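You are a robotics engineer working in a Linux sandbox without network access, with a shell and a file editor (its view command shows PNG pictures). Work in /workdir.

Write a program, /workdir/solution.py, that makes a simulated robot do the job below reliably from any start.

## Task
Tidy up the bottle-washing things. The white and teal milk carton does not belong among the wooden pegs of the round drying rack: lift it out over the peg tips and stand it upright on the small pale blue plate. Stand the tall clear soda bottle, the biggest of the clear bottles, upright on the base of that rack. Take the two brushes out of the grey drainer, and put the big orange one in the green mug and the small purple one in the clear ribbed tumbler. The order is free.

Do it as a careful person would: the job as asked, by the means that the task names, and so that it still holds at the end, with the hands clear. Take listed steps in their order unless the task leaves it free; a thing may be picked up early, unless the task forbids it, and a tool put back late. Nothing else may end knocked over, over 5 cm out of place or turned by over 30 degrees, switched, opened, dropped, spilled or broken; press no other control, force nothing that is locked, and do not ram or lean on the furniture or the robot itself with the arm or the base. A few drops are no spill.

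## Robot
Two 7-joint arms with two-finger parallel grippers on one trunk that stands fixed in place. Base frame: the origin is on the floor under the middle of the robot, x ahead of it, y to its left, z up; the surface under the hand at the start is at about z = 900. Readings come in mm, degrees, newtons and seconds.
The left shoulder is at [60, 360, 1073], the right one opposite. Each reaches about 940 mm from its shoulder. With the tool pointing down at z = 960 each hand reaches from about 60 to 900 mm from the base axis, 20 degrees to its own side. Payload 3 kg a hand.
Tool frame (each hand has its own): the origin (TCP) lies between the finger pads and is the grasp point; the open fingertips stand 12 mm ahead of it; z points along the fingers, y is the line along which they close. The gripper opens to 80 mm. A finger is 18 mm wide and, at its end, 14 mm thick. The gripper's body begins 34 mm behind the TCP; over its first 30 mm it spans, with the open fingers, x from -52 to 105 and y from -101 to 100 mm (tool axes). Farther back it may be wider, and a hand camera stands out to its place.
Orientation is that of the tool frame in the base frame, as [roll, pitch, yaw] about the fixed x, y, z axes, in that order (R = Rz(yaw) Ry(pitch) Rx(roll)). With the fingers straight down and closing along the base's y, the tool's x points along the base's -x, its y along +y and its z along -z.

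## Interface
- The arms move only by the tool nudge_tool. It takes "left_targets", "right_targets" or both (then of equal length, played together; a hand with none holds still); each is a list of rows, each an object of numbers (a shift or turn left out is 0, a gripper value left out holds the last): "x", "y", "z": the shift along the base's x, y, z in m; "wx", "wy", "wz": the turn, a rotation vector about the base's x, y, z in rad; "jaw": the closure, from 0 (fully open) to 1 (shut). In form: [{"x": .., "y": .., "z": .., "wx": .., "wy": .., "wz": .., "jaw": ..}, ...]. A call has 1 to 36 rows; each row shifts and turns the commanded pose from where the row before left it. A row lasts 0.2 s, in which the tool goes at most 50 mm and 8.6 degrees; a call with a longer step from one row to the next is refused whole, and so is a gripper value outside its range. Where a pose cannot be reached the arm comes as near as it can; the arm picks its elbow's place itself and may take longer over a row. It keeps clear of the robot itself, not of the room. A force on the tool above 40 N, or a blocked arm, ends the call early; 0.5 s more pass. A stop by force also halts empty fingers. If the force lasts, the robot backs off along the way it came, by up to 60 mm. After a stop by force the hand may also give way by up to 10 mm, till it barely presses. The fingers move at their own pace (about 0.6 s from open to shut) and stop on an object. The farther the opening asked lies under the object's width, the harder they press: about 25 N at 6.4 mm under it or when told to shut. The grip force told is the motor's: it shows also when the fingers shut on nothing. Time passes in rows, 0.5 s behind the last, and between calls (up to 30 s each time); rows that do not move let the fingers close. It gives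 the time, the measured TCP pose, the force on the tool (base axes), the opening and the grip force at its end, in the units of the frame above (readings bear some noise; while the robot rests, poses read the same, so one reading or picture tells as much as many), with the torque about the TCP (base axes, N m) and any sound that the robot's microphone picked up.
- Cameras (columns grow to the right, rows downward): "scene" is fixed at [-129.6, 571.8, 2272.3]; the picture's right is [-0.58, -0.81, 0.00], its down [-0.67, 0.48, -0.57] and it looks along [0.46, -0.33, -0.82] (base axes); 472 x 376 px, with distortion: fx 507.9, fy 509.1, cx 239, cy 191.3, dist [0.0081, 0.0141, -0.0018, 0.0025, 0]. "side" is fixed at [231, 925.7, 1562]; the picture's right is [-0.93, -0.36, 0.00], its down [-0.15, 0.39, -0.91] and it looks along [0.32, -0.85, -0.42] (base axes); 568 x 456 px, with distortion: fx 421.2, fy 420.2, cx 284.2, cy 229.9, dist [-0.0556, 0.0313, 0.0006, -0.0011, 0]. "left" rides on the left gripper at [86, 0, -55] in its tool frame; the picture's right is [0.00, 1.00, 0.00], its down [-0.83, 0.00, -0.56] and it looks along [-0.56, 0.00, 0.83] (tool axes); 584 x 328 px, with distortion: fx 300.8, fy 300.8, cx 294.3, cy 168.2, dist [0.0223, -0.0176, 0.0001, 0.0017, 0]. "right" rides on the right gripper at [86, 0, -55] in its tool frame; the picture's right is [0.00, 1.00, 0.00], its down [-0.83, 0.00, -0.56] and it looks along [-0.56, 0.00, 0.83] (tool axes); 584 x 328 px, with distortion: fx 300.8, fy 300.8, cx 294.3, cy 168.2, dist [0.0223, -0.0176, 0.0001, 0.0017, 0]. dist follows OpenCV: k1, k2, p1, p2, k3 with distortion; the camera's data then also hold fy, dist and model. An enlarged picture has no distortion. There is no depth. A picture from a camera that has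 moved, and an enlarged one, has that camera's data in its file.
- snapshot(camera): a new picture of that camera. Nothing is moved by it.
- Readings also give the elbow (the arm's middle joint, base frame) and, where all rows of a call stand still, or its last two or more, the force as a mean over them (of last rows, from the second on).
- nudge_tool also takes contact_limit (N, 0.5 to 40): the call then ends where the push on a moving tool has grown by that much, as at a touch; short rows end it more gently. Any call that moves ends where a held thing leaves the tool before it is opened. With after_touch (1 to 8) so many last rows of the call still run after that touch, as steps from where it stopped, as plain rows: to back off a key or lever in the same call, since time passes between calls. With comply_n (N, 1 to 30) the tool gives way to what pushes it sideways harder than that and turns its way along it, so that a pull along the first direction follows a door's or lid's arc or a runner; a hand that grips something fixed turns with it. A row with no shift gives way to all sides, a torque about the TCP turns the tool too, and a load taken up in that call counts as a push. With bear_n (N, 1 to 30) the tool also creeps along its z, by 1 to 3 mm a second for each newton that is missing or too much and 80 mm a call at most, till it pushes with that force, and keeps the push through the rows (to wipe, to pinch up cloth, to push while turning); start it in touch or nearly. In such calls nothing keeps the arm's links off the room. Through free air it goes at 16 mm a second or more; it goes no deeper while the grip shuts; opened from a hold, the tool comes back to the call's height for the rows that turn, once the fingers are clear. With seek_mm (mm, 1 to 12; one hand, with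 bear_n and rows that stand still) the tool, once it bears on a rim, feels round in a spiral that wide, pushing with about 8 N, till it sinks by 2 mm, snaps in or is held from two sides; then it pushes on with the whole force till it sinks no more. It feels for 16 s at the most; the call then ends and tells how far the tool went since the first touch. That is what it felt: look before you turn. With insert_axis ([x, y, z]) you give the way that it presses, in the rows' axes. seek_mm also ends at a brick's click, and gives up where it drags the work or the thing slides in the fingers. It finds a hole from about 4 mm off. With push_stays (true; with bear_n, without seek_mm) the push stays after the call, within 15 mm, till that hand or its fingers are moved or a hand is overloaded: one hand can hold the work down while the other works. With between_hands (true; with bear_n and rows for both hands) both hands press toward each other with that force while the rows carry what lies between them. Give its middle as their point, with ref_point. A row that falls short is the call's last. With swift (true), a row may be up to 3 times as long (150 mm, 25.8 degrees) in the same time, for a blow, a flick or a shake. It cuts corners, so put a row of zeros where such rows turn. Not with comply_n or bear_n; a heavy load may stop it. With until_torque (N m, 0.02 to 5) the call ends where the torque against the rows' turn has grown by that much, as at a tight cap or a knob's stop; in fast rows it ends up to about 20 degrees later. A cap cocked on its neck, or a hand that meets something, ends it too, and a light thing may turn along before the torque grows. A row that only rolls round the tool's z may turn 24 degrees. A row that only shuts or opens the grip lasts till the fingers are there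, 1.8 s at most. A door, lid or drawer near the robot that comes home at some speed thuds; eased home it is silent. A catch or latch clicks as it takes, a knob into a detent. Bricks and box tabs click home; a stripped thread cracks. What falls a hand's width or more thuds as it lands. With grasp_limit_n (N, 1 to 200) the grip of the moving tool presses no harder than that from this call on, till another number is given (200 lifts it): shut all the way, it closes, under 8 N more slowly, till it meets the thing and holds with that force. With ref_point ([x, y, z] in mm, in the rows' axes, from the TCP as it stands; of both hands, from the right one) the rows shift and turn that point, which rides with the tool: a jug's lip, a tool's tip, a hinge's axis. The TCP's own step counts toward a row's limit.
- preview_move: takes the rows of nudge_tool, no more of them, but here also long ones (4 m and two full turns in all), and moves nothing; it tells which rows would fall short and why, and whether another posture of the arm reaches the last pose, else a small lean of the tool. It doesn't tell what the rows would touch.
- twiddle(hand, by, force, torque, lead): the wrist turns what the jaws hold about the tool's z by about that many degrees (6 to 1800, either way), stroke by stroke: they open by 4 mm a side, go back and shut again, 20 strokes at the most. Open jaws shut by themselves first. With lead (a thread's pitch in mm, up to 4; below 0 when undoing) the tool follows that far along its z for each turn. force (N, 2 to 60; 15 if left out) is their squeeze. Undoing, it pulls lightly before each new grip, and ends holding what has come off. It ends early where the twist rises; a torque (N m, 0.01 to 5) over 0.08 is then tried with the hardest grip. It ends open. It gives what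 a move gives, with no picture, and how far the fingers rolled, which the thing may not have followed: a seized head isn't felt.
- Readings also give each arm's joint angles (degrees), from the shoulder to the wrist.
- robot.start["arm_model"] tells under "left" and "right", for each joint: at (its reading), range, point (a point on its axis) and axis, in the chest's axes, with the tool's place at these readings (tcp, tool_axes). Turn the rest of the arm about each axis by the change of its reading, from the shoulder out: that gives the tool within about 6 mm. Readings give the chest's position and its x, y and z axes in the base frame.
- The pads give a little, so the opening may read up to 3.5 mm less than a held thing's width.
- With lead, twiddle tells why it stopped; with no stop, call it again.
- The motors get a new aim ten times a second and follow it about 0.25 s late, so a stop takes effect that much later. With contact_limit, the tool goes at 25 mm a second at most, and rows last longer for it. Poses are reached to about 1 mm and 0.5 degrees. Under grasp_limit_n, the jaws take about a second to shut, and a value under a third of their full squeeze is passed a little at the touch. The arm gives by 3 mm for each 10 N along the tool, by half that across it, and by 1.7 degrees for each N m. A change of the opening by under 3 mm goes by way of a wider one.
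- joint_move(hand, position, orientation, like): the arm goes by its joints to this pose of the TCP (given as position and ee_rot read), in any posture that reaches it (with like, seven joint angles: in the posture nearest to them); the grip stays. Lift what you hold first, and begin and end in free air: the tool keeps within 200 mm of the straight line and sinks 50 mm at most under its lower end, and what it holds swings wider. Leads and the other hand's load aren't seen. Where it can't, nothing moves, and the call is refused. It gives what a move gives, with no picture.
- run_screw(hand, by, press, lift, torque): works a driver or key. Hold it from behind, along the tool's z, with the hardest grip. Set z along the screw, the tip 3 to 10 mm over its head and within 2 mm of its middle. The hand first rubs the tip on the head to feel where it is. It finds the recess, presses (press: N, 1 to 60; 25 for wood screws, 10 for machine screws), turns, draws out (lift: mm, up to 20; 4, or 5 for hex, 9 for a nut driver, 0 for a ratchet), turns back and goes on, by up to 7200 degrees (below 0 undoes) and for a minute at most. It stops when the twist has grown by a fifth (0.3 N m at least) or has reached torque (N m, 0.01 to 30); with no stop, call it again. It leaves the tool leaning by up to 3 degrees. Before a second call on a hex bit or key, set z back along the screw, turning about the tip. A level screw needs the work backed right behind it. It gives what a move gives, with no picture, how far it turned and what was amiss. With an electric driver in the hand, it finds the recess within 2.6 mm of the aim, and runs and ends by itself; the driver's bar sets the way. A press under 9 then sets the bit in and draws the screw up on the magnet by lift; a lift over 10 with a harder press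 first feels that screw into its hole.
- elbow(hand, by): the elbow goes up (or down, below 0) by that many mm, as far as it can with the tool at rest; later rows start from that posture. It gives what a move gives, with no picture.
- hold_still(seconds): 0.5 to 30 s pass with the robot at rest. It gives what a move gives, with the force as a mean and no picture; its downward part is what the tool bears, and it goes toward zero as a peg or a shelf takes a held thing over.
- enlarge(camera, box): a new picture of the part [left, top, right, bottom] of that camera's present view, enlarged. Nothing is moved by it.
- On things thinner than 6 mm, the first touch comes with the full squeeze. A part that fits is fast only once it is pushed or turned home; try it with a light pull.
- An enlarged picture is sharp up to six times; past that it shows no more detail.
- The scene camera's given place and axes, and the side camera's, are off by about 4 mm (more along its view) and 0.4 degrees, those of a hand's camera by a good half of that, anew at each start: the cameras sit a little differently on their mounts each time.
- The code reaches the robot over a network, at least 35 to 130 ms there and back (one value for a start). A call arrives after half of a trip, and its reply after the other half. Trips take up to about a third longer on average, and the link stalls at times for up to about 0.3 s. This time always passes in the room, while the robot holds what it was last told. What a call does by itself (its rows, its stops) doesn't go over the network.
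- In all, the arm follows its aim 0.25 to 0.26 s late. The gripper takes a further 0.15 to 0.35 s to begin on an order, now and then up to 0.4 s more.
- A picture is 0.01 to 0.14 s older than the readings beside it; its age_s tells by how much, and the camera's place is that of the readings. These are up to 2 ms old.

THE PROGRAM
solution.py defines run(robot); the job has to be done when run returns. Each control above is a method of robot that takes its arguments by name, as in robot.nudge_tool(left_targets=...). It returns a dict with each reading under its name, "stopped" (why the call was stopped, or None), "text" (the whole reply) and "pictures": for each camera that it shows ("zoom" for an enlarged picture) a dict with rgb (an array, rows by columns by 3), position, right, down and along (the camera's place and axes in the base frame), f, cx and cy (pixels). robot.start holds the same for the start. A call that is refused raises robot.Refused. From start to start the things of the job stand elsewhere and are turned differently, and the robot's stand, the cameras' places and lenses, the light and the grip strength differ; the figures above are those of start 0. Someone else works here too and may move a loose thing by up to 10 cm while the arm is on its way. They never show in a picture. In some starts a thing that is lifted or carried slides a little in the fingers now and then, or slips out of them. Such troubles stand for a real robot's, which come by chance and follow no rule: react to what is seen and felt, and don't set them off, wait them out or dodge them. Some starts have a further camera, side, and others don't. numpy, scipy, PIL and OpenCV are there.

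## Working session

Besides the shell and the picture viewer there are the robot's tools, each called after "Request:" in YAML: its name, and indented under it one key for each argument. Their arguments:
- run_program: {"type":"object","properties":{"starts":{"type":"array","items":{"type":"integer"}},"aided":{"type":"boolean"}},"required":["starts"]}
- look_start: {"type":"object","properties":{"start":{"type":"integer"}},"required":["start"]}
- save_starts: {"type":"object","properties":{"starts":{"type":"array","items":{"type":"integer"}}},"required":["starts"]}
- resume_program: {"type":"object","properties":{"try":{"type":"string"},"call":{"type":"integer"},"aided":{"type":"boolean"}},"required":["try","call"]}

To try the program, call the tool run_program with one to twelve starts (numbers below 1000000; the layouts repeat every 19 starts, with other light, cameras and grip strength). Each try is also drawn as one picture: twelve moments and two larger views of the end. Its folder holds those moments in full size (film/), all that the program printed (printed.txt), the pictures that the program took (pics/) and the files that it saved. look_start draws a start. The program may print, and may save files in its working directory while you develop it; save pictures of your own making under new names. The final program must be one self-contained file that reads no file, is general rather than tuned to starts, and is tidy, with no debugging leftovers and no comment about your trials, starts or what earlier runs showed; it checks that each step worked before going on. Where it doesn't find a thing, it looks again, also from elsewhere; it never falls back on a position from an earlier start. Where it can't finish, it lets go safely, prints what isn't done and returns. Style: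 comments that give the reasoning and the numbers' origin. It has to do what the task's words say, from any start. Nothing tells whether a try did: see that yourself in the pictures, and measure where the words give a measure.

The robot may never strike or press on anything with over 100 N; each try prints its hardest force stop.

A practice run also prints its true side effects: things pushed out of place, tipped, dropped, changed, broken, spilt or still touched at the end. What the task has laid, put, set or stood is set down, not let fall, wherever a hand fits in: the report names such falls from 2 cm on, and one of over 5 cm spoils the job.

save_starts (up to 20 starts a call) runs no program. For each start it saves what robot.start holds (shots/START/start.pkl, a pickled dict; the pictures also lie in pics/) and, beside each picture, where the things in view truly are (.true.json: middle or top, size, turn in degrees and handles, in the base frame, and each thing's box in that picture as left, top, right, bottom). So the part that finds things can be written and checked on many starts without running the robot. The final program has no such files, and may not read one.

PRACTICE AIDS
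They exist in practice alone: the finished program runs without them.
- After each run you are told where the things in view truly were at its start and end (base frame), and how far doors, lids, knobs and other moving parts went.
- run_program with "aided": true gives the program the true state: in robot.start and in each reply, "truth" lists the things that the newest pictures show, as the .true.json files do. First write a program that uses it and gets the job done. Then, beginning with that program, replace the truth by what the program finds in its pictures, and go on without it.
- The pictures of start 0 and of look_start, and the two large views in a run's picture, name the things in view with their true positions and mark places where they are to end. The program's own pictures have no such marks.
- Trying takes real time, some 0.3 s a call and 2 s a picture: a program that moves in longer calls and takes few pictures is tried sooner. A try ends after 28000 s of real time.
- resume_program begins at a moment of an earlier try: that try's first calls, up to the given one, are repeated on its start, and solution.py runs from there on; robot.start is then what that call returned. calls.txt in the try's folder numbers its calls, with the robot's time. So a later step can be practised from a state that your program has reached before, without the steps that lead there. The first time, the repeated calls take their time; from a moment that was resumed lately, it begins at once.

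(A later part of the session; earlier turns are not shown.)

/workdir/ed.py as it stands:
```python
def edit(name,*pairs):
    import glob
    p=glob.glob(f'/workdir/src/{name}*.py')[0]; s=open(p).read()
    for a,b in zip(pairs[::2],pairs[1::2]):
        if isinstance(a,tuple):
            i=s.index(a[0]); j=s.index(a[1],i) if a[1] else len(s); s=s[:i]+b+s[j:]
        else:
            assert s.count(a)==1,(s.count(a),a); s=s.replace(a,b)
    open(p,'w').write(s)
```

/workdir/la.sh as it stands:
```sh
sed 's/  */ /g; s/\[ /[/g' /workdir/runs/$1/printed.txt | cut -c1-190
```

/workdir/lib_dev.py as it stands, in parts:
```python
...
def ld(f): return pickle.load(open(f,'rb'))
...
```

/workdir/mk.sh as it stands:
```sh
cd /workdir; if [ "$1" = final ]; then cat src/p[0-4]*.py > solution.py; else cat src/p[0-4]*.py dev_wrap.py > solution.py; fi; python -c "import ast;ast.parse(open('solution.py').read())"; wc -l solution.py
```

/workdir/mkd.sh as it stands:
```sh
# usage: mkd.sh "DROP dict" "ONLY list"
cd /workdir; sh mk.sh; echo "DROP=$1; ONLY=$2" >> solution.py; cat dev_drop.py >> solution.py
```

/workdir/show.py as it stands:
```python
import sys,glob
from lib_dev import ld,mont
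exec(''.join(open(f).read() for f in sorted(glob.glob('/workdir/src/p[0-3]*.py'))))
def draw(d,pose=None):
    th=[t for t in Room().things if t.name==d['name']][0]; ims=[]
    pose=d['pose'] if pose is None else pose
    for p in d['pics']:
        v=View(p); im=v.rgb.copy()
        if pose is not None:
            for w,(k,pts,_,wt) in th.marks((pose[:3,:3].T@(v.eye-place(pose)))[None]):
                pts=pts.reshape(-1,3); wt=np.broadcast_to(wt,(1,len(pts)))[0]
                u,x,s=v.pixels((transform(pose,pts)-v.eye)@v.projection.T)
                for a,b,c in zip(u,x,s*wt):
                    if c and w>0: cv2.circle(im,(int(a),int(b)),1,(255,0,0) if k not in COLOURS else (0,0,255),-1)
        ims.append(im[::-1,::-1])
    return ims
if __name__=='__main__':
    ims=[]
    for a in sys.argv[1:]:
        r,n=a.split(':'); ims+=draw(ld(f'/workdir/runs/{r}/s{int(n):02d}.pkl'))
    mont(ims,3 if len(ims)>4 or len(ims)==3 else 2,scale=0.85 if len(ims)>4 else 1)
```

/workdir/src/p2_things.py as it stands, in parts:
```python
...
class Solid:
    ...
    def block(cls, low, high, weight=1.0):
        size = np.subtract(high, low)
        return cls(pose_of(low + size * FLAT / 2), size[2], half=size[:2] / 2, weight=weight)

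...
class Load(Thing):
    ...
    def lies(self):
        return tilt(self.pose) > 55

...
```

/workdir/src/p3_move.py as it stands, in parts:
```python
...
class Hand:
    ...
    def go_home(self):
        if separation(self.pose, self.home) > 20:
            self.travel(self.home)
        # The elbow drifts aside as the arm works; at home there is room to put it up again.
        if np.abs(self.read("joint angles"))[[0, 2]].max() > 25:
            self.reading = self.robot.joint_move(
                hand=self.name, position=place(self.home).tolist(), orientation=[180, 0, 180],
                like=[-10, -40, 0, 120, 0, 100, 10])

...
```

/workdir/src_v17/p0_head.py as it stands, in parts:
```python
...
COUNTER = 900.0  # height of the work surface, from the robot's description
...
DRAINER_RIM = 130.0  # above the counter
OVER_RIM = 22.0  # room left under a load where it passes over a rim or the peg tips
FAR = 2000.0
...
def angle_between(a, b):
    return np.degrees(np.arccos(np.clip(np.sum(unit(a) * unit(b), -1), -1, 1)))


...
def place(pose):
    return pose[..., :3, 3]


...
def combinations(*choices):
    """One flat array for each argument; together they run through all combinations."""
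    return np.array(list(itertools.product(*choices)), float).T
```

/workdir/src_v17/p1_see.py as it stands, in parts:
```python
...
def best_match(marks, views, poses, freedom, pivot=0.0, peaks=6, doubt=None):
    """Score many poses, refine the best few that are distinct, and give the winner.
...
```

Request:
run_program:
  starts: [3,5,6,8,9]
  aided: true

```text
start 3: the program ran to its end; ended at 1046 s after 661 calls; force stops 0; side effects: blue bottle tipped; blue bottle was pushed out of place; bottle brush was dropped, not set down; soda bottle was dropped, not set down; teat brush was dropped, not set down; picture: runs/019_start3/film.png
truly, at the start (base frame, mm): milk carton middle [550.0, -150.0, 1017.0], turned -37.0 degrees; dessert plate middle [442.0, 139.0, 909.0], turned 63.0 degrees; soda bottle middle [350.0, -515.0, 1012.0], turned -63.0 degrees; bottle drying rack middle [550.0, -150.0, 1000.0], turned -90.0 degrees; bottle brush middle [834.0, 375.0, 1020.0], turned -90.0 degrees; green plastic mug middle [842.0, -37.0, 959.0], turned 90.0 degrees; teat brush middle [814.0, 390.0, 990.0], turned -90.0 degrees; ribbed tumbler middle [743.0, 38.0, 968.0], turned 91.0 degrees; blue baby bottle teat middle [630.0, -395.0, 1061.0], turned -90.0 degrees
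truly, at the end (base frame, mm): milk carton middle [443.0, 140.0, 1000.0], turned 50.0 degrees; dessert plate middle [443.0, 140.0, 909.0], turned 64.0 degrees; soda bottle middle [548.0, -150.0, 1034.0], turned 26.0 degrees; bottle drying rack middle [550.0, -152.0, 1000.0], turned -90.0 degrees; bottle brush middle [480.0, 549.0, 744.0], turned -179.0 degrees; green plastic mug middle [842.0, -37.0, 959.0], turned 90.0 degrees; teat brush middle [753.0, 30.0, 987.0], turned -50.0 degrees; ribbed tumbler middle [743.0, 38.0, 968.0], turned 91.0 degrees; pink baby bottle teat middle [625.0, -485.0, 1061.0], turned -90.0 degrees
truly, parts that move: dish soap bottle pump slides from 0 (shut) to 14 (open) mm: -0 at the start, -0 to -0 on the way, -0 at the end; bottle warmer dial turns from 0 (shut) to 110 (open) degrees: 0 at the start, 0 to 0 on the way, 0 at the end; kitchen tap spout turns from 0 (shut) to 75 (open) degrees: 0 at the start, 0 to 0 on the way, 0 at the end; kitchen tap lever turns from 0 (shut) to 28 (open) degrees: -0 at the start, -0 to -0 on the way, -0 at the end; sink cupboard right door turns from 0 (shut) to 100 (open) degrees: 0 at the start, 0 to 0 on the way, 0 at the end; steam steriliser lid turns from 0 (shut) to 88 (open) degrees: -0 at the start, -0 to -0 on the way, -0 at the end; steam steriliser start button slides from 0 (shut) to 3 (open) mm: -0 at the start, -0 to -0 on the way, -0 at the end; probe thermometer power button slides from 0 (shut) to 2 (open) mm: -0 at the start, -0 to -0 on the way, -0 at the end

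start 5: the program ran to its end; ended at 1006 s after 637 calls; force stops 1, the hardest at 40 N; side effects: yellow cloth was pushed out of place; soda bottle was dropped, not set down; teat brush was dropped, not set down; bottle brush was dropped, not set down; picture: runs/019_start5/film.png
truly, at the start (base frame, mm): milk carton middle [500.0, -200.0, 1017.0], turned -37.0 degrees; dessert plate middle [413.0, 119.0, 909.0], turned -111.0 degrees; soda bottle middle [424.0, -562.0, 1012.0], turned -42.0 degrees; bottle drying rack middle [500.0, -200.0, 1000.0], turned -90.0 degrees; bottle brush middle [784.0, 325.0, 1020.0], turned -90.0 degrees; green plastic mug middle [792.0, -87.0, 959.0], turned 90.0 degrees; teat brush middle [764.0, 340.0, 990.0], turned -90.0 degrees; ribbed tumbler middle [696.0, 43.0, 968.0], turned 29.0 degrees; dish soap bottle pump middle [817.0, 178.0, 1164.0], slid to -0.0 (shut 0.0, open 14.0); blue baby bottle teat middle [580.0, -445.0, 1061.0], turned -90.0 degrees
truly, at the end (base frame, mm): milk carton middle [407.0, 117.0, 1004.0], turned 50.0 degrees; dessert plate middle [413.0, 119.0, 909.0], turned -111.0 degrees; soda bottle middle [484.0, -200.0, 1034.0], turned -16.0 degrees; bottle drying rack middle [488.0, -198.0, 1000.0], turned -95.0 degrees; bottle brush middle [480.0, 513.0, 744.0], turned 155.0 degrees; green plastic mug middle [792.0, -87.0, 959.0], turned 90.0 degrees; teat brush middle [707.0, 41.0, 987.0], turned -88.0 degrees; ribbed tumbler middle [696.0, 43.0, 968.0], turned 29.0 degrees; blue baby bottle teat middle [580.0, -445.0, 1061.0], turned -90.0 degrees; pink baby bottle teat middle [575.0, -535.0, 1061.0], turned -90.0 degrees
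truly, parts that move: dish soap bottle pump slides from 0 (shut) to 14 (open) mm: -0 at the start, -0 to -0 on the way, -0 at the end; bottle warmer dial turns from 0 (shut) to 110 (open) degrees: 0 at the start, 0 to 0 on the way, 0 at the end; kitchen tap spout turns from 0 (shut) to 75 (open) degrees: 0 at the start, 0 to 0.2 on the way, -0 at the end; kitchen tap lever turns from 0 (shut) to 28 (open) degrees: -0 at the start, -0 to -0 on the way, -0 at the end; sink cupboard right door turns from 0 (shut) to 100 (open) degrees: 0 at the start, 0 to 0 on the way, 0 at the end; steam steriliser lid turns from 0 (shut) to 88 (open) degrees: -0 at the start, -0 to -0 on the way, -0 at the end

start 6: the program ran to its end; ended at 1350 s after 829 calls; force stops 0; side effects: soda bottle tipped; yellow cloth was pushed out of place; soda bottle was dropped, not set down; teat brush was dropped, not set down; bottle brush was dropped, not set down; picture: runs/019_start6/film.png
truly, at the start (base frame, mm): milk carton middle [550.0, -150.0, 1017.0], turned -37.0 degrees; dessert plate middle [420.0, 156.0, 909.0], turned 74.0 degrees; soda bottle middle [385.0, -477.0, 1012.0], turned -127.0 degrees; bottle drying rack middle [550.0, -150.0, 1000.0], turned -90.0 degrees; bottle brush middle [834.0, 375.0, 1020.0], turned -90.0 degrees; green plastic mug middle [842.0, -38.0, 959.0], turned 90.0 degrees; teat brush middle [814.0, 390.0, 990.0], turned -90.0 degrees; ribbed tumbler middle [776.0, 90.0, 968.0], turned -47.0 degrees; blue baby bottle teat middle [630.0, -395.0, 1061.0], turned -90.0 degrees
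truly, at the end (base frame, mm): milk carton middle [418.0, 155.0, 1004.0], turned 60.0 degrees; dessert plate middle [420.0, 156.0, 909.0], turned 74.0 degrees; soda bottle middle [257.0, -306.0, 936.0], turned 148.0 degrees; bottle drying rack middle [545.0, -146.0, 1000.0], turned -94.0 degrees; bottle brush middle [815.0, -73.0, 1014.0], turned 7.0 degrees; green plastic mug middle [842.0, -38.0, 959.0], turned 90.0 degrees; teat brush middle [767.0, 83.0, 986.0], turned 150.0 degrees; ribbed tumbler middle [776.0, 89.0, 968.0], turned -47.0 degrees; pink baby bottle teat middle [625.0, -485.0, 1061.0], turned -90.0 degrees; blue baby bottle teat middle [630.0, -395.0, 1061.0], turned -90.0 degrees
truly, parts that move: dish soap bottle pump slides from 0 (shut) to 14 (open) mm: -0 at the start, -0 to -0 on the way, -0 at the end; bottle warmer dial turns from 0 (shut) to 110 (open) degrees: 0 at the start, 0 to 0 on the way, 0 at the end; kitchen tap spout turns from 0 (shut) to 75 (open) degrees: 0 at the start, 0 to 0.3 on the way, 0.3 at the end; kitchen tap lever turns from 0 (shut) to 28 (open) degrees: -0 at the start, -0 to -0 on the way, -0 at the end; sink cupboard right door turns from 0 (shut) to 100 (open) degrees: 0 at the start, 0 to 0 on the way, 0 at the end; steam steriliser lid turns from 0 (shut) to 88 (open) degrees: -0 at the start, -0 to -0 on the way, -0 at the end; steam steriliser start button slides from 0 (shut) to 3 (open) mm: -0 at the start, -0 to -0 on the way, -0 at the end

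start 8: the program ran to its end; ended at 1066 s after 711 calls; force stops 0; side effects: bottle brush was dropped, not set down; teat brush was dropped, not set down; picture: runs/019_start8/film.png
truly, at the start (base frame, mm): milk carton middle [550.0, -150.0, 1017.0], turned -37.0 degrees; dessert plate middle [402.0, 71.0, 909.0], turned -77.0 degrees; soda bottle middle [343.0, -473.0, 1012.0], turned 52.0 degrees; bottle drying rack middle [550.0, -150.0, 1000.0], turned -90.0 degrees; bottle brush middle [834.0, 375.0, 1020.0], turned -90.0 degrees; green plastic mug middle [842.0, -38.0, 959.0], turned 90.0 degrees; teat brush middle [814.0, 390.0, 990.0], turned -90.0 degrees; ribbed tumbler middle [890.0, 27.0, 968.0], turned -90.0 degrees; blue baby bottle teat middle [630.0, -395.0, 1061.0], turned -90.0 degrees
truly, at the end (base frame, mm): milk carton middle [398.0, 70.0, 1002.0], turned -40.0 degrees; dessert plate middle [402.0, 70.0, 909.0], turned -77.0 degrees; soda bottle middle [544.0, -145.0, 1034.0], turned 62.0 degrees; bottle drying rack middle [548.0, -148.0, 1000.0], turned -90.0 degrees; bottle brush middle [839.0, -88.0, 1014.0], turned -122.0 degrees; green plastic mug middle [842.0, -38.0, 959.0], turned 90.0 degrees; teat brush middle [729.0, 470.0, 740.0], turned -2.0 degrees; ribbed tumbler middle [890.0, 27.0, 968.0], turned -90.0 degrees; pink baby bottle teat middle [625.0, -485.0, 1061.0], turned -90.0 degrees; blue baby bottle teat middle [630.0, -395.0, 1061.0], turned -90.0 degrees
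truly, parts that move: dish soap bottle pump slides from 0 (shut) to 14 (open) mm: -0 at the start, -0 to -0 on the way, -0 at the end; bottle warmer dial turns from 0 (shut) to 110 (open) degrees: 0 at the start, 0 to 0 on the way, 0 at the end; kitchen tap spout turns from 0 (shut) to 75 (open) degrees: 0 at the start, 0 to 0 on the way, 0 at the end; kitchen tap lever turns from 0 (shut) to 28 (open) degrees: -0 at the start, -0 to -0 on the way, -0 at the end; sink cupboard right door turns from 0 (shut) to 100 (open) degrees: 0 at the start, 0 to 0 on the way, 0 at the end; steam steriliser lid turns from 0 (shut) to 88 (open) degrees: -0 at the start, -0 to -0 on the way, -0 at the end; steam steriliser start button slides from 0 (shut) to 3 (open) mm: -0 at the start, -0 to -0 on the way, -0 at the end

start 9: the program ran to its end; ended at 1292 s after 790 calls; force stops 2, the hardest at 40 N; side effects: green mug was pushed out of place; yellow cloth was pushed out of place; soda bottle was dropped, not set down; bottle brush was dropped, not set down; teat brush was dropped, not set down; picture: runs/019_start9/film.png
truly, at the start (base frame, mm): milk carton middle [600.0, -150.0, 1017.0], turned -37.0 degrees; dessert plate middle [515.0, 205.0, 909.0], turned 61.0 degrees; soda bottle middle [495.0, -454.0, 1012.0], turned 137.0 degrees; bottle drying rack middle [600.0, -150.0, 1000.0], turned -90.0 degrees; bottle brush middle [884.0, 375.0, 1020.0], turned -90.0 degrees; green plastic mug middle [892.0, -37.0, 959.0], turned 90.0 degrees; teat brush middle [864.0, 390.0, 990.0], turned -90.0 degrees; ribbed tumbler middle [778.0, -43.0, 968.0], turned 168.0 degrees
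truly, at the end (base frame, mm): milk carton middle [516.0, 207.0, 1000.0], turned -18.0 degrees; dessert plate middle [515.0, 205.0, 909.0], turned 61.0 degrees; soda bottle middle [604.0, -141.0, 1034.0], turned 119.0 degrees; bottle drying rack middle [600.0, -142.0, 1000.0], turned -93.0 degrees; bottle brush middle [871.0, -51.0, 1014.0], turned -26.0 degrees; green plastic mug middle [857.0, -6.0, 959.0], turned 141.0 degrees; teat brush middle [778.0, -54.0, 986.0], turned 73.0 degrees; ribbed tumbler middle [778.0, -43.0, 968.0], turned 169.0 degrees
truly, parts that move: dish soap bottle pump slides from 0 (shut) to 14 (open) mm: -0 at the start, -0 to -0 on the way, -0 at the end; bottle warmer dial turns from 0 (shut) to 110 (open) degrees: 0 at the start, 0 to 0 on the way, 0 at the end; kitchen tap spout turns from 0 (shut) to 75 (open) degrees: 0 at the start, 0 to 0 on the way, 0 at the end; kitchen tap lever turns from 0 (shut) to 28 (open) degrees: -0 at the start, -0 to -0 on the way, -0 at the end; sink cupboard right door turns from 0 (shut) to 100 (open) degrees: 0 at the start, 0 to 0 on the way, 0 at the end; steam steriliser lid turns from 0 (shut) to 88 (open) degrees: -0 at the start, -0 to -0 on the way, -0 at the end; steam steriliser start button slides from 0 (shut) to 3 (open) mm: -0 at the start, -0 to -0 on the way, -0 at the end; probe thermometer power button slides from 0 (shut) to 2 (open) mm: -0 at the start, -0 to -0 on the way, -0 at the end
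```

```bash
cd /workdir && for s in 3 5 6 8 9; do echo == $s; grep -h 'Trouble\|While\|DROP\|met some' runs/019_start$s/printed.txt | grep -v 'not between' | sed 's/Trouble with the [a-z]* [a-z]*: //; s/ brush//; s/there is //; s/ the / /g' | cut -c1-46 | uniq -c | sed 's/^ *1 //; s/^ *//' | tr '\n' '|'; echo; done; for s in 5 9; do sh la.sh 019_start$s | grep -A2 'true yellow\|true green' | head -8 | cut -c1-120;  sh la.sh 019_start$s | grep -B2 'n [lr] .*passed its' | cut -c1-120; done; sh la.sh 019_start3 | grep -B2 -A3 'true blue' | head -8 | cut -c1-120
```

```text
== 3
DROP orange 1.00|3 no room to take hold of orange.|DROP purple 1.00|the purple is no longer where it was seen.|While withdrawing: left hand has no free way.|DROP soda bottle 0.68|4 no room to take hold of orange.|no room to set purple down as it is held.|the fingers met something on way to purple.|
== 5
DROP orange 1.00|the orange is no longer where it was seen.|DROP purple 1.00|no room to set purple down as it is held.|DROP soda bottle 0.21|no room to set orange down as it is held.|the fingers met something on way to orange.|While withdrawing: left arm was stopped: stopp|
== 6
DROP orange 1.00|no room to set orange down as it is held.|the orange is no longer where it was seen.|While withdrawing: left arm was stopped: stopp|DROP purple 1.00|the purple is no longer where it was seen.|DROP soda bottle 0.54|3 no room to take hold of soda bottle.|2 no room to set orange down as it is held.|the purple is no longer where it was seen.|4 no room to take hold of soda bottle.|
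== 8
DROP orange 1.00|no room to set orange down as it is held.|the right hand has no free way.|DROP purple 1.00|2 no room to take hold of purple.|DROP soda bottle 0.57|the left arm was stopped: stopped in row 2 (le|the left hand has no free way.|4 no room to take hold of purple.|
== 9
DROP orange 1.00|no room to set orange down as it is held.|2 the left hand has no free way.|DROP purple 1.00|the purple is no longer where it was seen.|DROP soda bottle 0.50|no room to set purple down as it is held.|
Trouble with the orange brush: the orange brush is not between the fingers.
 554 n l t889 [485 503 855] p55 h31 F [0 1 0] w 0.0 q [-2 23 -18 120 13 72 1] 
 556 n l t890 [476 499 880] p55 h26 F [0 0 -1] w 0.0 q [-2 19 -19 123 11 73 1] ft hand): the force on the tool passed it
 true green plastic mug [852 -10 962] 141 6
 561 n r t908 [832 -106 1123] p30 h17 F [0 0 1] w 17.4 q [10 35 21 75 -78 56 -61] 
 true bottle brush [871 -51 1014] -26 32
 true green plastic mug [857 -6 959] 141 0
 562 n r t909 [832 -106 1123] p30 h16 F [0 -1 1] w 63.5 q [10 36 21 75 -78 57 -60] 
 563 n r t911 [774 -70 1162] p30 h16 F [1 0 0] w 63.5 q [12 27 23 83 -75 61 -59] 
 299 n l t488 [744 586 813] p64 h16 F [0 0 0] w 52.7 q [-18 43 0 103 2 7 -3] 
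 300 n l t489 [749 587 806] p64 h16 F [0 0 0] w 52.7 q [-18 45 0 102 2 7 -3] 
 301 n l t496 [772 593 749] p65 h16 F [-1 0 1] w 52.6 q [-18 56 0 91 2 7 -3] eft hand): the force on the tool passed its
--
 628 n l t1031 [769 566 749] p64 h-6 F [0 0 -1] w 52.8 q [-5 55 -9 89 56 17 -68] eft hand): the force on the tool change
 629 n l t1032 [770 564 752] p64 h-6 F [0 0 0] w 52.8 q [-5 55 -9 89 56 18 -67] 
 630 n l t1034 [770 565 756] p64 h-6 F [0 0 1] w 0.0 q [-5 55 -10 89 55 18 -67] ft hand): the force on the tool passed i
DROP soda bottle 0.68
 true soda bottle [552 -436 936] -19 90
 true blue baby bottle [682 -347 937] -6 100
 365 n r t570 [523 -203 1333] p89 h3 F [1 0 1] w 79.9 q [6 -8 10 88 1 99 14] thud, thud
 366 n r t572 [523 -203 1333] p89 h3 F [0 0 0] w 0.0 q [6 -8 10 88 1 99 13] 
Trouble with the soda bottle: the soda bottle is not between the fingers.
--
 369 n r t576 [350 -430 1371] p89 h0 F [0 0 0] w 80.0 q [0 -37 -6 108 -4 109 -7] 
```

```bash
cd /workdir; sh la.sh 019_start9 | grep -B14 'true green plastic mug \[852' | cut -c1-135; echo; grep -n 'look.*soda' runs/019_start6/printed.txt | head -3 | cut -c1-80; grep -n 'look.*orange' runs/019_start3/printed.txt | head -5 | cut -c1-80;  python - <<'E'
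from lib_dev import *
for s in (5,6,9):
    o=None
    for f in sorted(glob.glob(f'runs/019_start{s}/s[0-9][0-9].pkl')):
        d=ld(f); t=d['truth'].get('yellow cloth')
        if not t: continue
        c=np.array(t.get('centre') or t.get('top') or t.get('middle'))
        if o is None or abs(c-o).max()>3: print(s,f[-7:-4],d['name'][:6],c,end=' | ')
        o=c
    print()
E
```

```text
 544 n r t876 [621 69 921] p69 h30 F [1 0 0] w 17.4 q [18 31 19 105 -26 26 26] 
 true bottle brush [695 111 942] -54 92
 545 n r t878 [620 69 950] p69 h30 F [1 -1 0] w 17.4 q [17 28 21 105 -24 29 24] 
 true bottle brush [881 -81 1150] -30 25
 547 n r t887 [856 -105 1228] p24 h3 F [0 0 -1] w 17.2 q [16 41 18 54 -78 67 -69] 
 548 n r t888 [856 -105 1228] p24 h3 F [1 -1 0] w 17.2 q [16 41 18 54 -78 67 -69] 
 550 n l t892 [554 150 1328] p59 h-36 F [-1 0 0] w 80.1 q [27 -19 -5 112 6 57 -16] 
 554 n l t894 [554 149 1329] p59 h-36 F [0 0 0] w 80.1 q [27 -19 -5 112 6 57 -16] 
 558 n l t897 [350 427 1372] p89 h0 F [0 1 0] w 80.1 q [10 -38 -12 107 -8 110 -2] 
 hold 53 orange brush 0.42 before err [-4 0 3] tilt 24/25 after err [27 -3 -30] tilt 28/25 foot shift [-2 -8 74]
 look 54 mug 0.66 err [9 -5 0] tilt 0/0 0.2s 
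 true bottle brush [850 -75 1182] -24 26
 560 n r t901 [836 -105 1260] p30 h17 F [0 0 1] w 17.2 q [12 35 23 59 -70 64 -77] 
 true bottle brush [840 -70 1046] -23 30
 true green plastic mug [852 -10 962] 141 6

259:  look 41 soda bottle 0.52 err [2 0 0] tilt 0/0 0.3s 
286:  look 43 soda bottle 0.25 err [267 102   2] tilt 90/89 1.3s BAD
289:  look 44 soda bottle 0.27 err [490 160   2] tilt 90/89 3.5s BAD
23:  look 10 orange brush 0.59 err [13 -3 -1] tilt 36/38 2.1s BAD
47:  look 12 orange brush 0.00 none 0.0s BAD
50:  look 13 orange brush 0.00 none 0.1s BAD
63:  look 15 orange brush 0.56 err [4 0 5] tilt 90/89 0.8s 
73:  look 17 orange brush 0.54 err [ 4 -2  7] tilt 91/89 0.9s 
5 s06 tumble [660. 198. 907.] | 5 s28 tumble [636. 110. 911.] | 
6 s09 mug [710. 248. 907.] | 6 s57 mug [695. 189. 909.] | 
9 s09 mug [760. 248. 907.] | 9 s63 tumble [747. 140. 907.] | 
```

```bash
cd /workdir && sh la.sh 019_start5 | grep -B22 'look 28 ' | grep -v ' n r ' | cut -c1-120 | sed 's/ q \[[-0-9 ]*\]//'; echo; sh la.sh 019_start9 | grep -B20 'look 63 ' | grep -v ' n r ' | cut -c1-120| sed 's/ q \[[-0-9 ]*\]//' | head -14; grep 'soda' runs/019_start6/printed.txt | sed -n '/DROP/,$p' | head -10 | sed 's/  */ /g' | cut -c1-70
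```

```text
 245 n l t388 [589 400 820] p79 h-34 F [0 0 -1] w 80.0 
 confirm purple brush 0.83 err [-3 -2 1] tilt 90/90 -> err [-1 -2 1] tilt 90/90
 247 n l t389 [589 400 820] p79 h-34 F [0 0 1] w 52.8 
 248 n l t390 [593 400 810] p79 h-34 F [0 1 1] w 52.8 
 249 n l t397 [602 395 748] p79 h-34 F [0 0 0] w 52.8 eft hand): the force on the tool changed 
 250 n l t398 [602 395 751] p79 h-34 F [0 0 0] w 52.8 
 251 n l t400 [602 395 751] p79 h-33 F [1 -1 0] w 7.6 
 true teat brush [607 392 768] -124 90
 252 n l t401 [603 394 780] p79 h-34 F [0 -2 0] w 7.6 
Trouble with the purple brush: there is no room to set the purple brush down as it is held.
 true teat brush [543 63 942] -179 94
 254 n l t408 [542 67 955] p80 h-89 F [-1 0 0] w 7.6 
 true teat brush [543 62 911] -180 91
 255 n l t410 [542 66 923] p80 h-90 F [0 0 1] w 7.6 ft hand): the force on the tool changed by
 true teat brush [540 64 908] -175 88
 256 n l t412 [542 66 923] p80 h-90 F [0 0 0] w 53.4 
 true teat brush [515 64 905] 179 90
 257 n l t414 [542 81 1002] p80 h-90 F [0 0 0] w 53.4 
 259 n l t418 [351 428 1372] p89 h0 F [0 0 0] w 53.4 
 260 n l t419 [351 428 1372] p89 h0 F [-1 1 0] w 79.9 
 262 n l t423 [484 41 1240] p79 h0 F [0 0 0] w 79.9 
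 look 28 tumbler 0.39 err [-8 -5 0] tilt 0/0 0.4s 

 655 n l t1081 [704 597 822] p84 h-48 F [0 0 0] w 52.9 
 656 n l t1082 [706 596 811] p85 h-49 F [0 0 0] w 52.9 
 657 n l t1089 [704 599 748] p84 h-48 F [0 0 0] w 52.9 eft hand): the force on the tool change
 658 n l t1090 [704 598 750] p84 h-48 F [-1 0 1] w 52.9 
 659 n l t1091 [704 598 750] p84 h-48 F [1 0 -1] w 7.8 
 true teat brush [705 598 769] -139 90
 660 n l t1093 [704 598 780] p84 h-48 F [0 1 -1] w 7.8 
Trouble with the purple brush: there is no room to set the purple brush down as it is held.
 true teat brush [724 193 942] 180 90
 662 n l t1099 [724 193 953] p84 h-89 F [0 0 0] w 7.8 
 true teat brush [723 192 912] 180 90
 663 n l t1102 [723 192 923] p84 h-89 F [0 0 2] w 7.8 ft hand): the force on the tool changed 
 true teat brush [740 193 915] 174 85
 664 n l t1103 [723 192 923] p84 h-89 F [-1 -1 1] w 52.2 
DROP soda bottle 0.54
 true soda bottle [ 330 -352 938] -25 89
 true soda bottle [ 257 -305 936] 148 89
Trouble with the soda bottle: the soda bottle is not between the finge
 look 43 soda bottle 0.25 err [267 102 2] tilt 90/89 1.3s BAD
 look 44 soda bottle 0.27 err [490 160 2] tilt 90/89 3.5s BAD
 guess 45 soda bottle 0.52 err [ 1 -1 2] tilt 90/89 40.3s 
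 look 46 soda bottle 0.43 err [1 1 2] tilt 90/89 1.5s 
Trouble with the soda bottle: there is no room to take hold of the sod
 look 48 soda bottle 0.47 err [0 1 2] tilt 90/89 1.6s 
```

```bash
cd /workdir && cat ev.py; python show.py 019_start9:53
```

```text
import sys,glob,time,os
os.environ['OMP_NUM_THREADS']=os.environ['OPENBLAS_NUM_THREADS']='1'
from multiprocessing import Pool
from lib_dev import ld,mont
exec(''.join(open(f).read() for f in sorted(glob.glob('/workdir/src/p[0-3]*.py'))))
cv2.setNumThreads(1)
if os.environ.get('X'): exec(open(os.environ['X']).read())
NAMES={'drying rack':'bottle drying rack','plate':'dessert plate','mug':'green plastic mug','tumbler':'ribbed tumbler','milk carton':'milk carton','soda bottle':'soda bottle','orange brush':'bottle brush','purple brush':'teat brush'}
def index(pat):
    out=[]
    for f in sorted(glob.glob(f'/workdir/runs/{pat}/printed.txt')):
        for l in open(f):
            w=l.split()
            if w and w[0] in('look','hold','guess') and w[1].isdigit():
                p=f[:-11]+'s%02d.pkl'%int(w[1])
                if os.path.exists(p): out.append((p,w[0],l))
    return out
class FH(Hand):
    pose=None
    def __init__(s): pass
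import re,functools
@functools.lru_cache(None)
def info(r):
    if os.path.exists(r+'/s06.pkl'): W=[View(p).white for p in ld(r+'/s06.pkl')['pics'][:2]]
    else: W=[None,None]
    M=[(m[0]=='r',*map(float,m[1].split())) for m in re.findall(r' [nj] ([lr]) t\d+ \[([^]]*)\]',open(r+'/printed.txt').read())]
    return W,np.array(M)
def views(f,d):
    W,M=info(os.path.dirname(f))
    return [View(p,p['white'] if 'white' in p else W[int(M[np.abs(np.linalg.norm(M[:,1:]-p['position'],axis=1)-102).argmin(),0])]) for p in d['pics']]
def one(f):
    d=ld(f); room=Room(); th=[t for t in room.things if t.name==d['name']][0]; V=views(f,d)
    if d['kind']=='hold':
        h=FH(); h.pose=d['tool']; h.hold=d['hold']; h.load=th; th.pose=h.pose@h.hold; h.measure_hold(V); p=h.pose@h.hold; q=score(th.marks,V,p[None],1.2)[0]
    else:
        room.wall=d['wall']; room.sink=d.get('sink') or d['known']['drying rack'][1,3]+455
        for t in room.things: t.pose=d['known'].get(t.name)
        p,q=th.search(V,d['low'],d['high'])
    t=d['truth'].get(NAMES[th.name])
    if p is None: return f,0,np.ones(3)*99,0,0
    if t is None: return f,q,place(p)-place(d['pose']),angle_between(axis(p),axis(d['pose'])),0
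    e=place(p)+axis(p)*th.height/2-t['centre']+(direction(t['yaw'])*19 if th.name=='mug' else 0)
    a=tilt(p)-t['tilt']
    if th.name=='milk carton' and d['kind']!='hold': a=(heading_of(axis(p,0))-t['yaw']+90)%180-90
    return f,q,e,a,min(score(getattr(th,'top_marks',th.marks),[v],p[None],1.2)[0] for v in V)
if __name__=='__main__':
    I=index(sys.argv[1])
    with Pool(2) as P:
        for sel in sys.argv[2:]:
            kind,name=sel.split(':')
            R=P.map(one,[p for p,k,l in I if k==kind and name in l])
            if not R: continue
            E=np.array([r[2] for r in R]); n=np.linalg.norm(E,axis=1); Q=np.array([r[1] for r in R]); A=np.array([r[3] for r in R]); ok=n<25; M=np.array([r[4] for r in R])
            print(sel,len(R),'q min/med %.2f %.2f'%(Q[ok].min(),np.median(Q[ok])),'worst view %.2f'%M[ok].min(),'bias',E[ok].mean(0).round(1),'err med/90/max',np.percentile(n[ok],[50,90,100]).round(1),'ang',A[ok].mean().round(1),np.abs(A[ok]).max().round(1))
            bad=[r for r,x in zip(R,n) if x>float(os.environ.get('T',25))]
            if bad: print('   ',*[f"{r[0][14:-4].replace('/s',':')} q{r[1]:.2f}/{r[4]:.2f} {np.int32(r[2])};" for r in bad[:8]])
```

View /workdir/v/m.png

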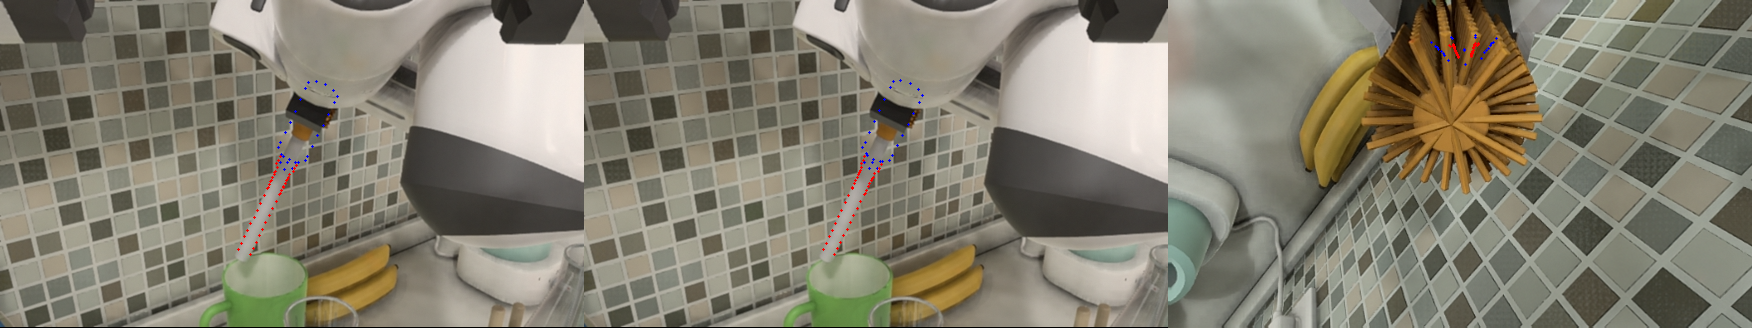

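```bash
cd /workdir && T=12 python ev.py '01[45689]_*' hold:carton hold:orange hold:purple hold:soda; python - <<'E'
from ed import edit
edit('p2',
'''        return 30.0 if self.lies() else COUNTER + DRAINER_RIM + OVER_RIM - place(self.pose)[2]
''','''        """Over the drainer's rim, or, where it has fallen, over the tray and the cloth."""
        return max(COUNTER + (25 if self.lies() else DRAINER_RIM) + OVER_RIM - place(self.pose)[2], 20)
''',
'[wall - 200, sink - 150]','[wall - 200, sink - 200]',
'''Solid.block([*low, 0], [*high, FAR], 0.04)''','''Solid.block([*low - 30, 0], [*high, FAR], 0.08)''')
edit('p3',
'''        back, up, share = combinations([0, 60, 130, 220], [0, 50, 120, 220], [0, 0.25][:1 + bool(self.load)])
''','''        back, up, share = combinations([0, 60, 130, 220], [0, 50, 120, 220],
                                       [0, 0.25, 0.5] if self.load else [0])
''',
'''        pose, quality = best_match(thing.marks, views, poses, freedom, np.linalg.norm(place(self.hold)))
''','''
        def doubt(tried):
            """Mostly it has not slid, so that is believed unless the views clearly say otherwise."""
            return np.clip(np.linalg.norm(place(tried) - place(thing.pose), axis=1) - 12, 0, 25) / 400

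        pose, quality = best_match(thing.marks, views, poses, freedom,
                                   np.linalg.norm(place(self.hold)), doubt=doubt)
''',
'''            costs += np.cos(np.radians(np.minimum(1.5 * angle_between(sights, centre - eye), 90)))
''','''            # Views that are under 20 degrees apart tell little of depth.
            costs += np.interp(angle_between(sights, centre - eye), [0, 20, 35, 60], [3, 0.9, 0.6, 0])
''')
E
T=12 python ev.py '01[45689]_*' hold:carton hold:orange hold:purple hold:soda; sh mkd.sh "{'milk carton':(0.05,0.9)}" "['milk carton']"
```

```text
hold:carton 29 q min/med 0.48 0.60 worst view 0.17 bias [ 0.2  0.1 -1.4] err med/90/max [3.  4.8 8.2] ang 0.4 2.4
hold:orange 32 q min/med 0.22 0.51 worst view 0.08 bias [ 0.7 -1.2  0.5] err med/90/max [ 3.4  7.3 11.3] ang 0.2 1.5
    019_start9:53 q0.42/0.10 [ 26  -2 -29];
hold:purple 42 q min/med 0.38 0.60 worst view -0.08 bias [-0.1  0.1 -0.3] err med/90/max [ 3.4  6.5 10. ] ang -14.9 163.1
    016_start10:48 q0.14/0.04 [  0 -12 -60];
hold:soda 28 q min/med 0.37 0.45 worst view 0.20 bias [ 1.2 -0.3 -2.6] err med/90/max [4.  5.6 9.6] ang 0.4 3.9
hold:carton 29 q min/med 0.49 0.60 worst view 0.18 bias [ 0.2  0.1 -1.3] err med/90/max [2.9 4.6 7.7] ang 0.3 2.1
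hold:orange 32 q min/med 0.22 0.47 worst view 0.08 bias [ 1.1 -1.3  0.9] err med/90/max [ 3.7  8.8 16.9] ang 0.6 7.0
    015_start108:11 q0.26/0.09 [15 -5  1];
hold:purple 42 q min/med 0.38 0.60 worst view -0.08 bias [-0.2  0.  -0.3] err med/90/max [3.3 6.5 9.8] ang -14.9 163.1
    016_start10:48 q0.14/0.04 [  0 -12 -60];
hold:soda 28 q min/med 0.37 0.45 worst view 0.20 bias [ 1.2 -0.3 -2.6] err med/90/max [4.  5.6 9.6] ang 0.4 3.9
1533 solution.py
```

Request:
run_program:
  starts: [0,11,12,14,15,16]
  aided: true

```text
start 0: the program ran to its end; ended at 201 s after 132 calls; force stops 0; side effects: none; picture: runs/020_start0/film.png
truly, at the start (base frame, mm): milk carton middle [500.0, -100.0, 1017.0], turned -37.0 degrees; dessert plate middle [361.0, 142.0, 909.0], turned 83.0 degrees; soda bottle middle [404.0, -438.0, 1012.0], turned 84.0 degrees; bottle drying rack middle [500.0, -100.0, 1000.0], turned -90.0 degrees; bottle brush middle [784.0, 425.0, 1020.0], turned -90.0 degrees; green plastic mug middle [792.0, 12.0, 959.0], turned 90.0 degrees; teat brush middle [764.0, 440.0, 990.0], turned -90.0 degrees; ribbed tumbler middle [840.0, 77.0, 968.0], turned -90.0 degrees; blue baby bottle teat middle [580.0, -345.0, 1061.0], turned -90.0 degrees; pink baby bottle teat middle [575.0, -435.0, 1061.0], turned -90.0 degrees
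truly, at the end (base frame, mm): milk carton middle [356.0, 150.0, 1000.0], turned -39.0 degrees; dessert plate middle [357.0, 150.0, 909.0], turned 82.0 degrees; soda bottle middle [404.0, -438.0, 1012.0], turned 84.0 degrees; bottle drying rack middle [498.0, -102.0, 1000.0], turned -91.0 degrees; bottle brush middle [784.0, 425.0, 1020.0], turned -90.0 degrees; green plastic mug middle [792.0, 12.0, 959.0], turned 90.0 degrees; teat brush middle [764.0, 440.0, 990.0], turned -90.0 degrees; ribbed tumbler middle [840.0, 77.0, 968.0], turned -90.0 degrees; pink baby bottle teat middle [575.0, -435.0, 1061.0], turned -90.0 degrees; blue baby bottle teat middle [580.0, -345.0, 1061.0], turned -90.0 degrees; steam steriliser lid middle [684.0, -620.0, 1152.0], turned to -0.0 degrees (shut 0.0, open 88.0)
truly, parts that move: steam steriliser lid turns from 0 (shut) to 88 (open) degrees: -0 at the start, -0 to -0 on the way, -0 at the end; dish soap bottle pump slides from 0 (shut) to 14 (open) mm: -0 at the start, -0 to -0 on the way, -0 at the end; bottle warmer dial turns from 0 (shut) to 110 (open) degrees: 0 at the start, 0 to 0 on the way, 0 at the end

start 11: the program ran to its end; ended at 150 s after 90 calls; force stops 0; side effects: milk carton was dropped, not set down; picture: runs/020_start11/film.png
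truly, at the start (base frame, mm): milk carton middle [500.0, -200.0, 1017.0], turned -37.0 degrees; dessert plate middle [402.0, 158.0, 909.0], turned -76.0 degrees; soda bottle middle [263.0, -452.0, 1012.0], turned -47.0 degrees; bottle drying rack middle [500.0, -200.0, 1000.0], turned -90.0 degrees; bottle brush middle [784.0, 325.0, 1020.0], turned -90.0 degrees; green plastic mug middle [792.0, -88.0, 959.0], turned 90.0 degrees; teat brush middle [764.0, 340.0, 990.0], turned -90.0 degrees; ribbed tumbler middle [840.0, -23.0, 968.0], turned -90.0 degrees; dish soap bottle pump middle [817.0, 178.0, 1164.0], slid to -0.0 (shut 0.0, open 14.0)
truly, at the end (base frame, mm): milk carton middle [397.0, 160.0, 1004.0], turned 68.0 degrees; dessert plate middle [402.0, 158.0, 909.0], turned -76.0 degrees; soda bottle middle [263.0, -452.0, 1012.0], turned -47.0 degrees; bottle drying rack middle [497.0, -201.0, 1000.0], turned -91.0 degrees; bottle brush middle [784.0, 325.0, 1020.0], turned -90.0 degrees; green plastic mug middle [792.0, -88.0, 959.0], turned 90.0 degrees; teat brush middle [764.0, 340.0, 990.0], turned -90.0 degrees; ribbed tumbler middle [840.0, -23.0, 968.0], turned -90.0 degrees; blue baby bottle teat middle [580.0, -445.0, 1061.0], turned -90.0 degrees; pink baby bottle teat middle [575.0, -535.0, 1061.0], turned -90.0 degrees
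truly, parts that move: dish soap bottle pump slides from 0 (shut) to 14 (open) mm: -0 at the start, -0 to -0 on the way, -0 at the end; bottle warmer dial turns from 0 (shut) to 110 (open) degrees: 0 at the start, 0 to 0 on the way, 0 at the end

start 12: the program ran to its end; ended at 568 s after 384 calls; force stops 0; side effects: milk carton tipped; dessert plate was pushed out of place; milk carton was dropped, not set down; picture: runs/020_start12/film.png
truly, at the start (base frame, mm): milk carton middle [500.0, -150.0, 1017.0], turned -37.0 degrees; dessert plate middle [426.0, 114.0, 909.0], turned -102.0 degrees; soda bottle middle [300.0, -297.0, 1012.0], turned -85.0 degrees; bottle drying rack middle [500.0, -150.0, 1000.0], turned -90.0 degrees; bottle brush middle [784.0, 375.0, 1020.0], turned -90.0 degrees; green plastic mug middle [792.0, -38.0, 959.0], turned 90.0 degrees; teat brush middle [764.0, 390.0, 990.0], turned -90.0 degrees; ribbed tumbler middle [670.0, 6.0, 968.0], turned -166.0 degrees; blue baby bottle teat middle [580.0, -395.0, 1061.0], turned -90.0 degrees; dish soap bottle pump middle [817.0, 228.0, 1164.0], slid to -0.0 (shut 0.0, open 14.0)
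truly, at the end (base frame, mm): milk carton middle [368.0, 15.0, 946.0], turned 15.0 degrees; dessert plate middle [455.0, 239.0, 909.0], turned -137.0 degrees; soda bottle middle [300.0, -297.0, 1012.0], turned -85.0 degrees; bottle drying rack middle [502.0, -147.0, 1000.0], turned -91.0 degrees; bottle brush middle [784.0, 375.0, 1020.0], turned -90.0 degrees; green plastic mug middle [792.0, -38.0, 959.0], turned 90.0 degrees; teat brush middle [764.0, 390.0, 990.0], turned -90.0 degrees; ribbed tumbler middle [670.0, 6.0, 968.0], turned -166.0 degrees; pink baby bottle teat middle [575.0, -485.0, 1061.0], turned -90.0 degrees; blue baby bottle teat middle [580.0, -395.0, 1061.0], turned -90.0 degrees
truly, parts that move: dish soap bottle pump slides from 0 (shut) to 14 (open) mm: -0 at the start, -0 to -0 on the way, -0 at the end; bottle warmer dial turns from 0 (shut) to 110 (open) degrees: 0 at the start, 0 to 0 on the way, 0 at the end

start 14: the program ran to its end; ended at 235 s after 146 calls; force stops 0; side effects: none; picture: runs/020_start14/film.png
truly, at the start (base frame, mm): milk carton middle [550.0, -150.0, 1017.0], turned -37.0 degrees; dessert plate middle [450.0, 139.0, 909.0], turned -13.0 degrees; soda bottle middle [429.0, -404.0, 1012.0], turned -23.0 degrees; bottle drying rack middle [550.0, -150.0, 1000.0], turned -90.0 degrees; bottle brush middle [834.0, 375.0, 1020.0], turned -90.0 degrees; green plastic mug middle [842.0, -38.0, 959.0], turned 90.0 degrees; teat brush middle [814.0, 390.0, 990.0], turned -90.0 degrees; ribbed tumbler middle [890.0, 27.0, 968.0], turned -90.0 degrees
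truly, at the end (base frame, mm): milk carton middle [449.0, 136.0, 1000.0], turned 49.0 degrees; dessert plate middle [449.0, 136.0, 909.0], turned -12.0 degrees; soda bottle middle [429.0, -404.0, 1012.0], turned -23.0 degrees; bottle drying rack middle [550.0, -150.0, 1000.0], turned -90.0 degrees; bottle brush middle [834.0, 375.0, 1020.0], turned -90.0 degrees; green plastic mug middle [842.0, -38.0, 959.0], turned 90.0 degrees; teat brush middle [814.0, 390.0, 990.0], turned -90.0 degrees; ribbed tumbler middle [890.0, 27.0, 968.0], turned -90.0 degrees; pink baby bottle teat middle [625.0, -485.0, 1061.0], turned -90.0 degrees; blue baby bottle teat middle [630.0, -395.0, 1061.0], turned -90.0 degrees
truly, parts that move: dish soap bottle pump slides from 0 (shut) to 14 (open) mm: -0 at the start, -0 to -0 on the way, -0 at the end; bottle warmer dial turns from 0 (shut) to 110 (open) degrees: 0 at the start, 0 to 0 on the way, 0 at the end

start 15: the program ran to its end; ended at 331 s after 213 calls; force stops 0; side effects: milk carton tipped; milk carton on the floor; milk carton was dropped, not set down; picture: runs/020_start15/film.png
truly, at the start (base frame, mm): milk carton middle [550.0, -150.0, 1017.0], turned -37.0 degrees; dessert plate middle [455.0, 118.0, 909.0], turned 180.0 degrees; soda bottle middle [425.0, -527.0, 1012.0], turned -12.0 degrees; bottle drying rack middle [550.0, -150.0, 1000.0], turned -90.0 degrees; bottle brush middle [834.0, 375.0, 1020.0], turned -90.0 degrees; green plastic mug middle [842.0, -37.0, 959.0], turned 90.0 degrees; teat brush middle [814.0, 390.0, 990.0], turned -90.0 degrees; ribbed tumbler middle [727.0, -18.0, 968.0], turned 21.0 degrees; blue baby bottle teat middle [630.0, -395.0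, 1061.0], turned -90.0 degrees
truly, at the end (base frame, mm): milk carton middle [296.0, 125.0, 46.0], turned -96.0 degrees; dessert plate middle [447.0, 142.0, 909.0], turned -170.0 degrees; soda bottle middle [425.0, -527.0, 1012.0], turned -12.0 degrees; bottle drying rack middle [550.0, -149.0, 1000.0], turned -91.0 degrees; bottle brush middle [834.0, 375.0, 1020.0], turned -90.0 degrees; green plastic mug middle [842.0, -37.0, 959.0], turned 90.0 degrees; teat brush middle [814.0, 390.0, 990.0], turned -90.0 degrees; ribbed tumbler middle [727.0, -18.0, 968.0], turned 21.0 degrees; pink baby bottle teat middle [625.0, -485.0, 1061.0], turned -90.0 degrees; blue baby bottle teat middle [630.0, -395.0, 1061.0], turned -90.0 degrees
truly, parts that move: dish soap bottle pump slides from 0 (shut) to 14 (open) mm: -0 at the start, -0 to -0 on the way, -0 at the end; bottle warmer dial turns from 0 (shut) to 110 (open) degrees: 0 at the start, 0 to 0 on the way, 0 at the end; kitchen tap spout turns from 0 (shut) to 75 (open) degrees: 0 at the start, 0 to 0 on the way, 0 at the end

start 16: the program ran to its end; ended at 667 s after 470 calls; force stops 0; side effects: milk carton tipped; dessert plate was pushed out of place; milk carton was dropped, not set down; picture: runs/020_start16/film.png
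truly, at the start (base frame, mm): milk carton middle [600.0, -100.0, 1017.0], turned -37.0 degrees; dessert plate middle [518.0, 272.0, 909.0], turned 11.0 degrees; soda bottle middle [386.0, -433.0, 1012.0], turned 149.0 degrees; bottle drying rack middle [600.0, -100.0, 1000.0], turned -90.0 degrees; bottle brush middle [884.0, 425.0, 1020.0], turned -90.0 degrees; green plastic mug middle [892.0, 12.0, 959.0], turned 90.0 degrees; teat brush middle [864.0, 440.0, 990.0], turned -90.0 degrees; ribbed tumbler middle [940.0, 77.0, 968.0], turned -90.0 degrees
truly, at the end (base frame, mm): milk carton middle [560.0, 186.0, 936.0], turned -17.0 degrees; dessert plate middle [531.0, 311.0, 925.0], turned -5.0 degrees; soda bottle middle [386.0, -433.0, 1012.0], turned 149.0 degrees; bottle drying rack middle [596.0, -97.0, 1000.0], turned -94.0 degrees; bottle brush middle [884.0, 425.0, 1020.0], turned -90.0 degrees; green plastic mug middle [892.0, 12.0, 959.0], turned 90.0 degrees; teat brush middle [864.0, 440.0, 990.0], turned -90.0 degrees; ribbed tumbler middle [940.0, 77.0, 968.0], turned -90.0 degrees
truly, parts that move: dish soap bottle pump slides from 0 (shut) to 14 (open) mm: -0 at the start, -0 to -0 on the way, -0 at the end; bottle warmer dial turns from 0 (shut) to 110 (open) degrees: 0 at the start, 0 to 0 on the way, 0 at the end
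```

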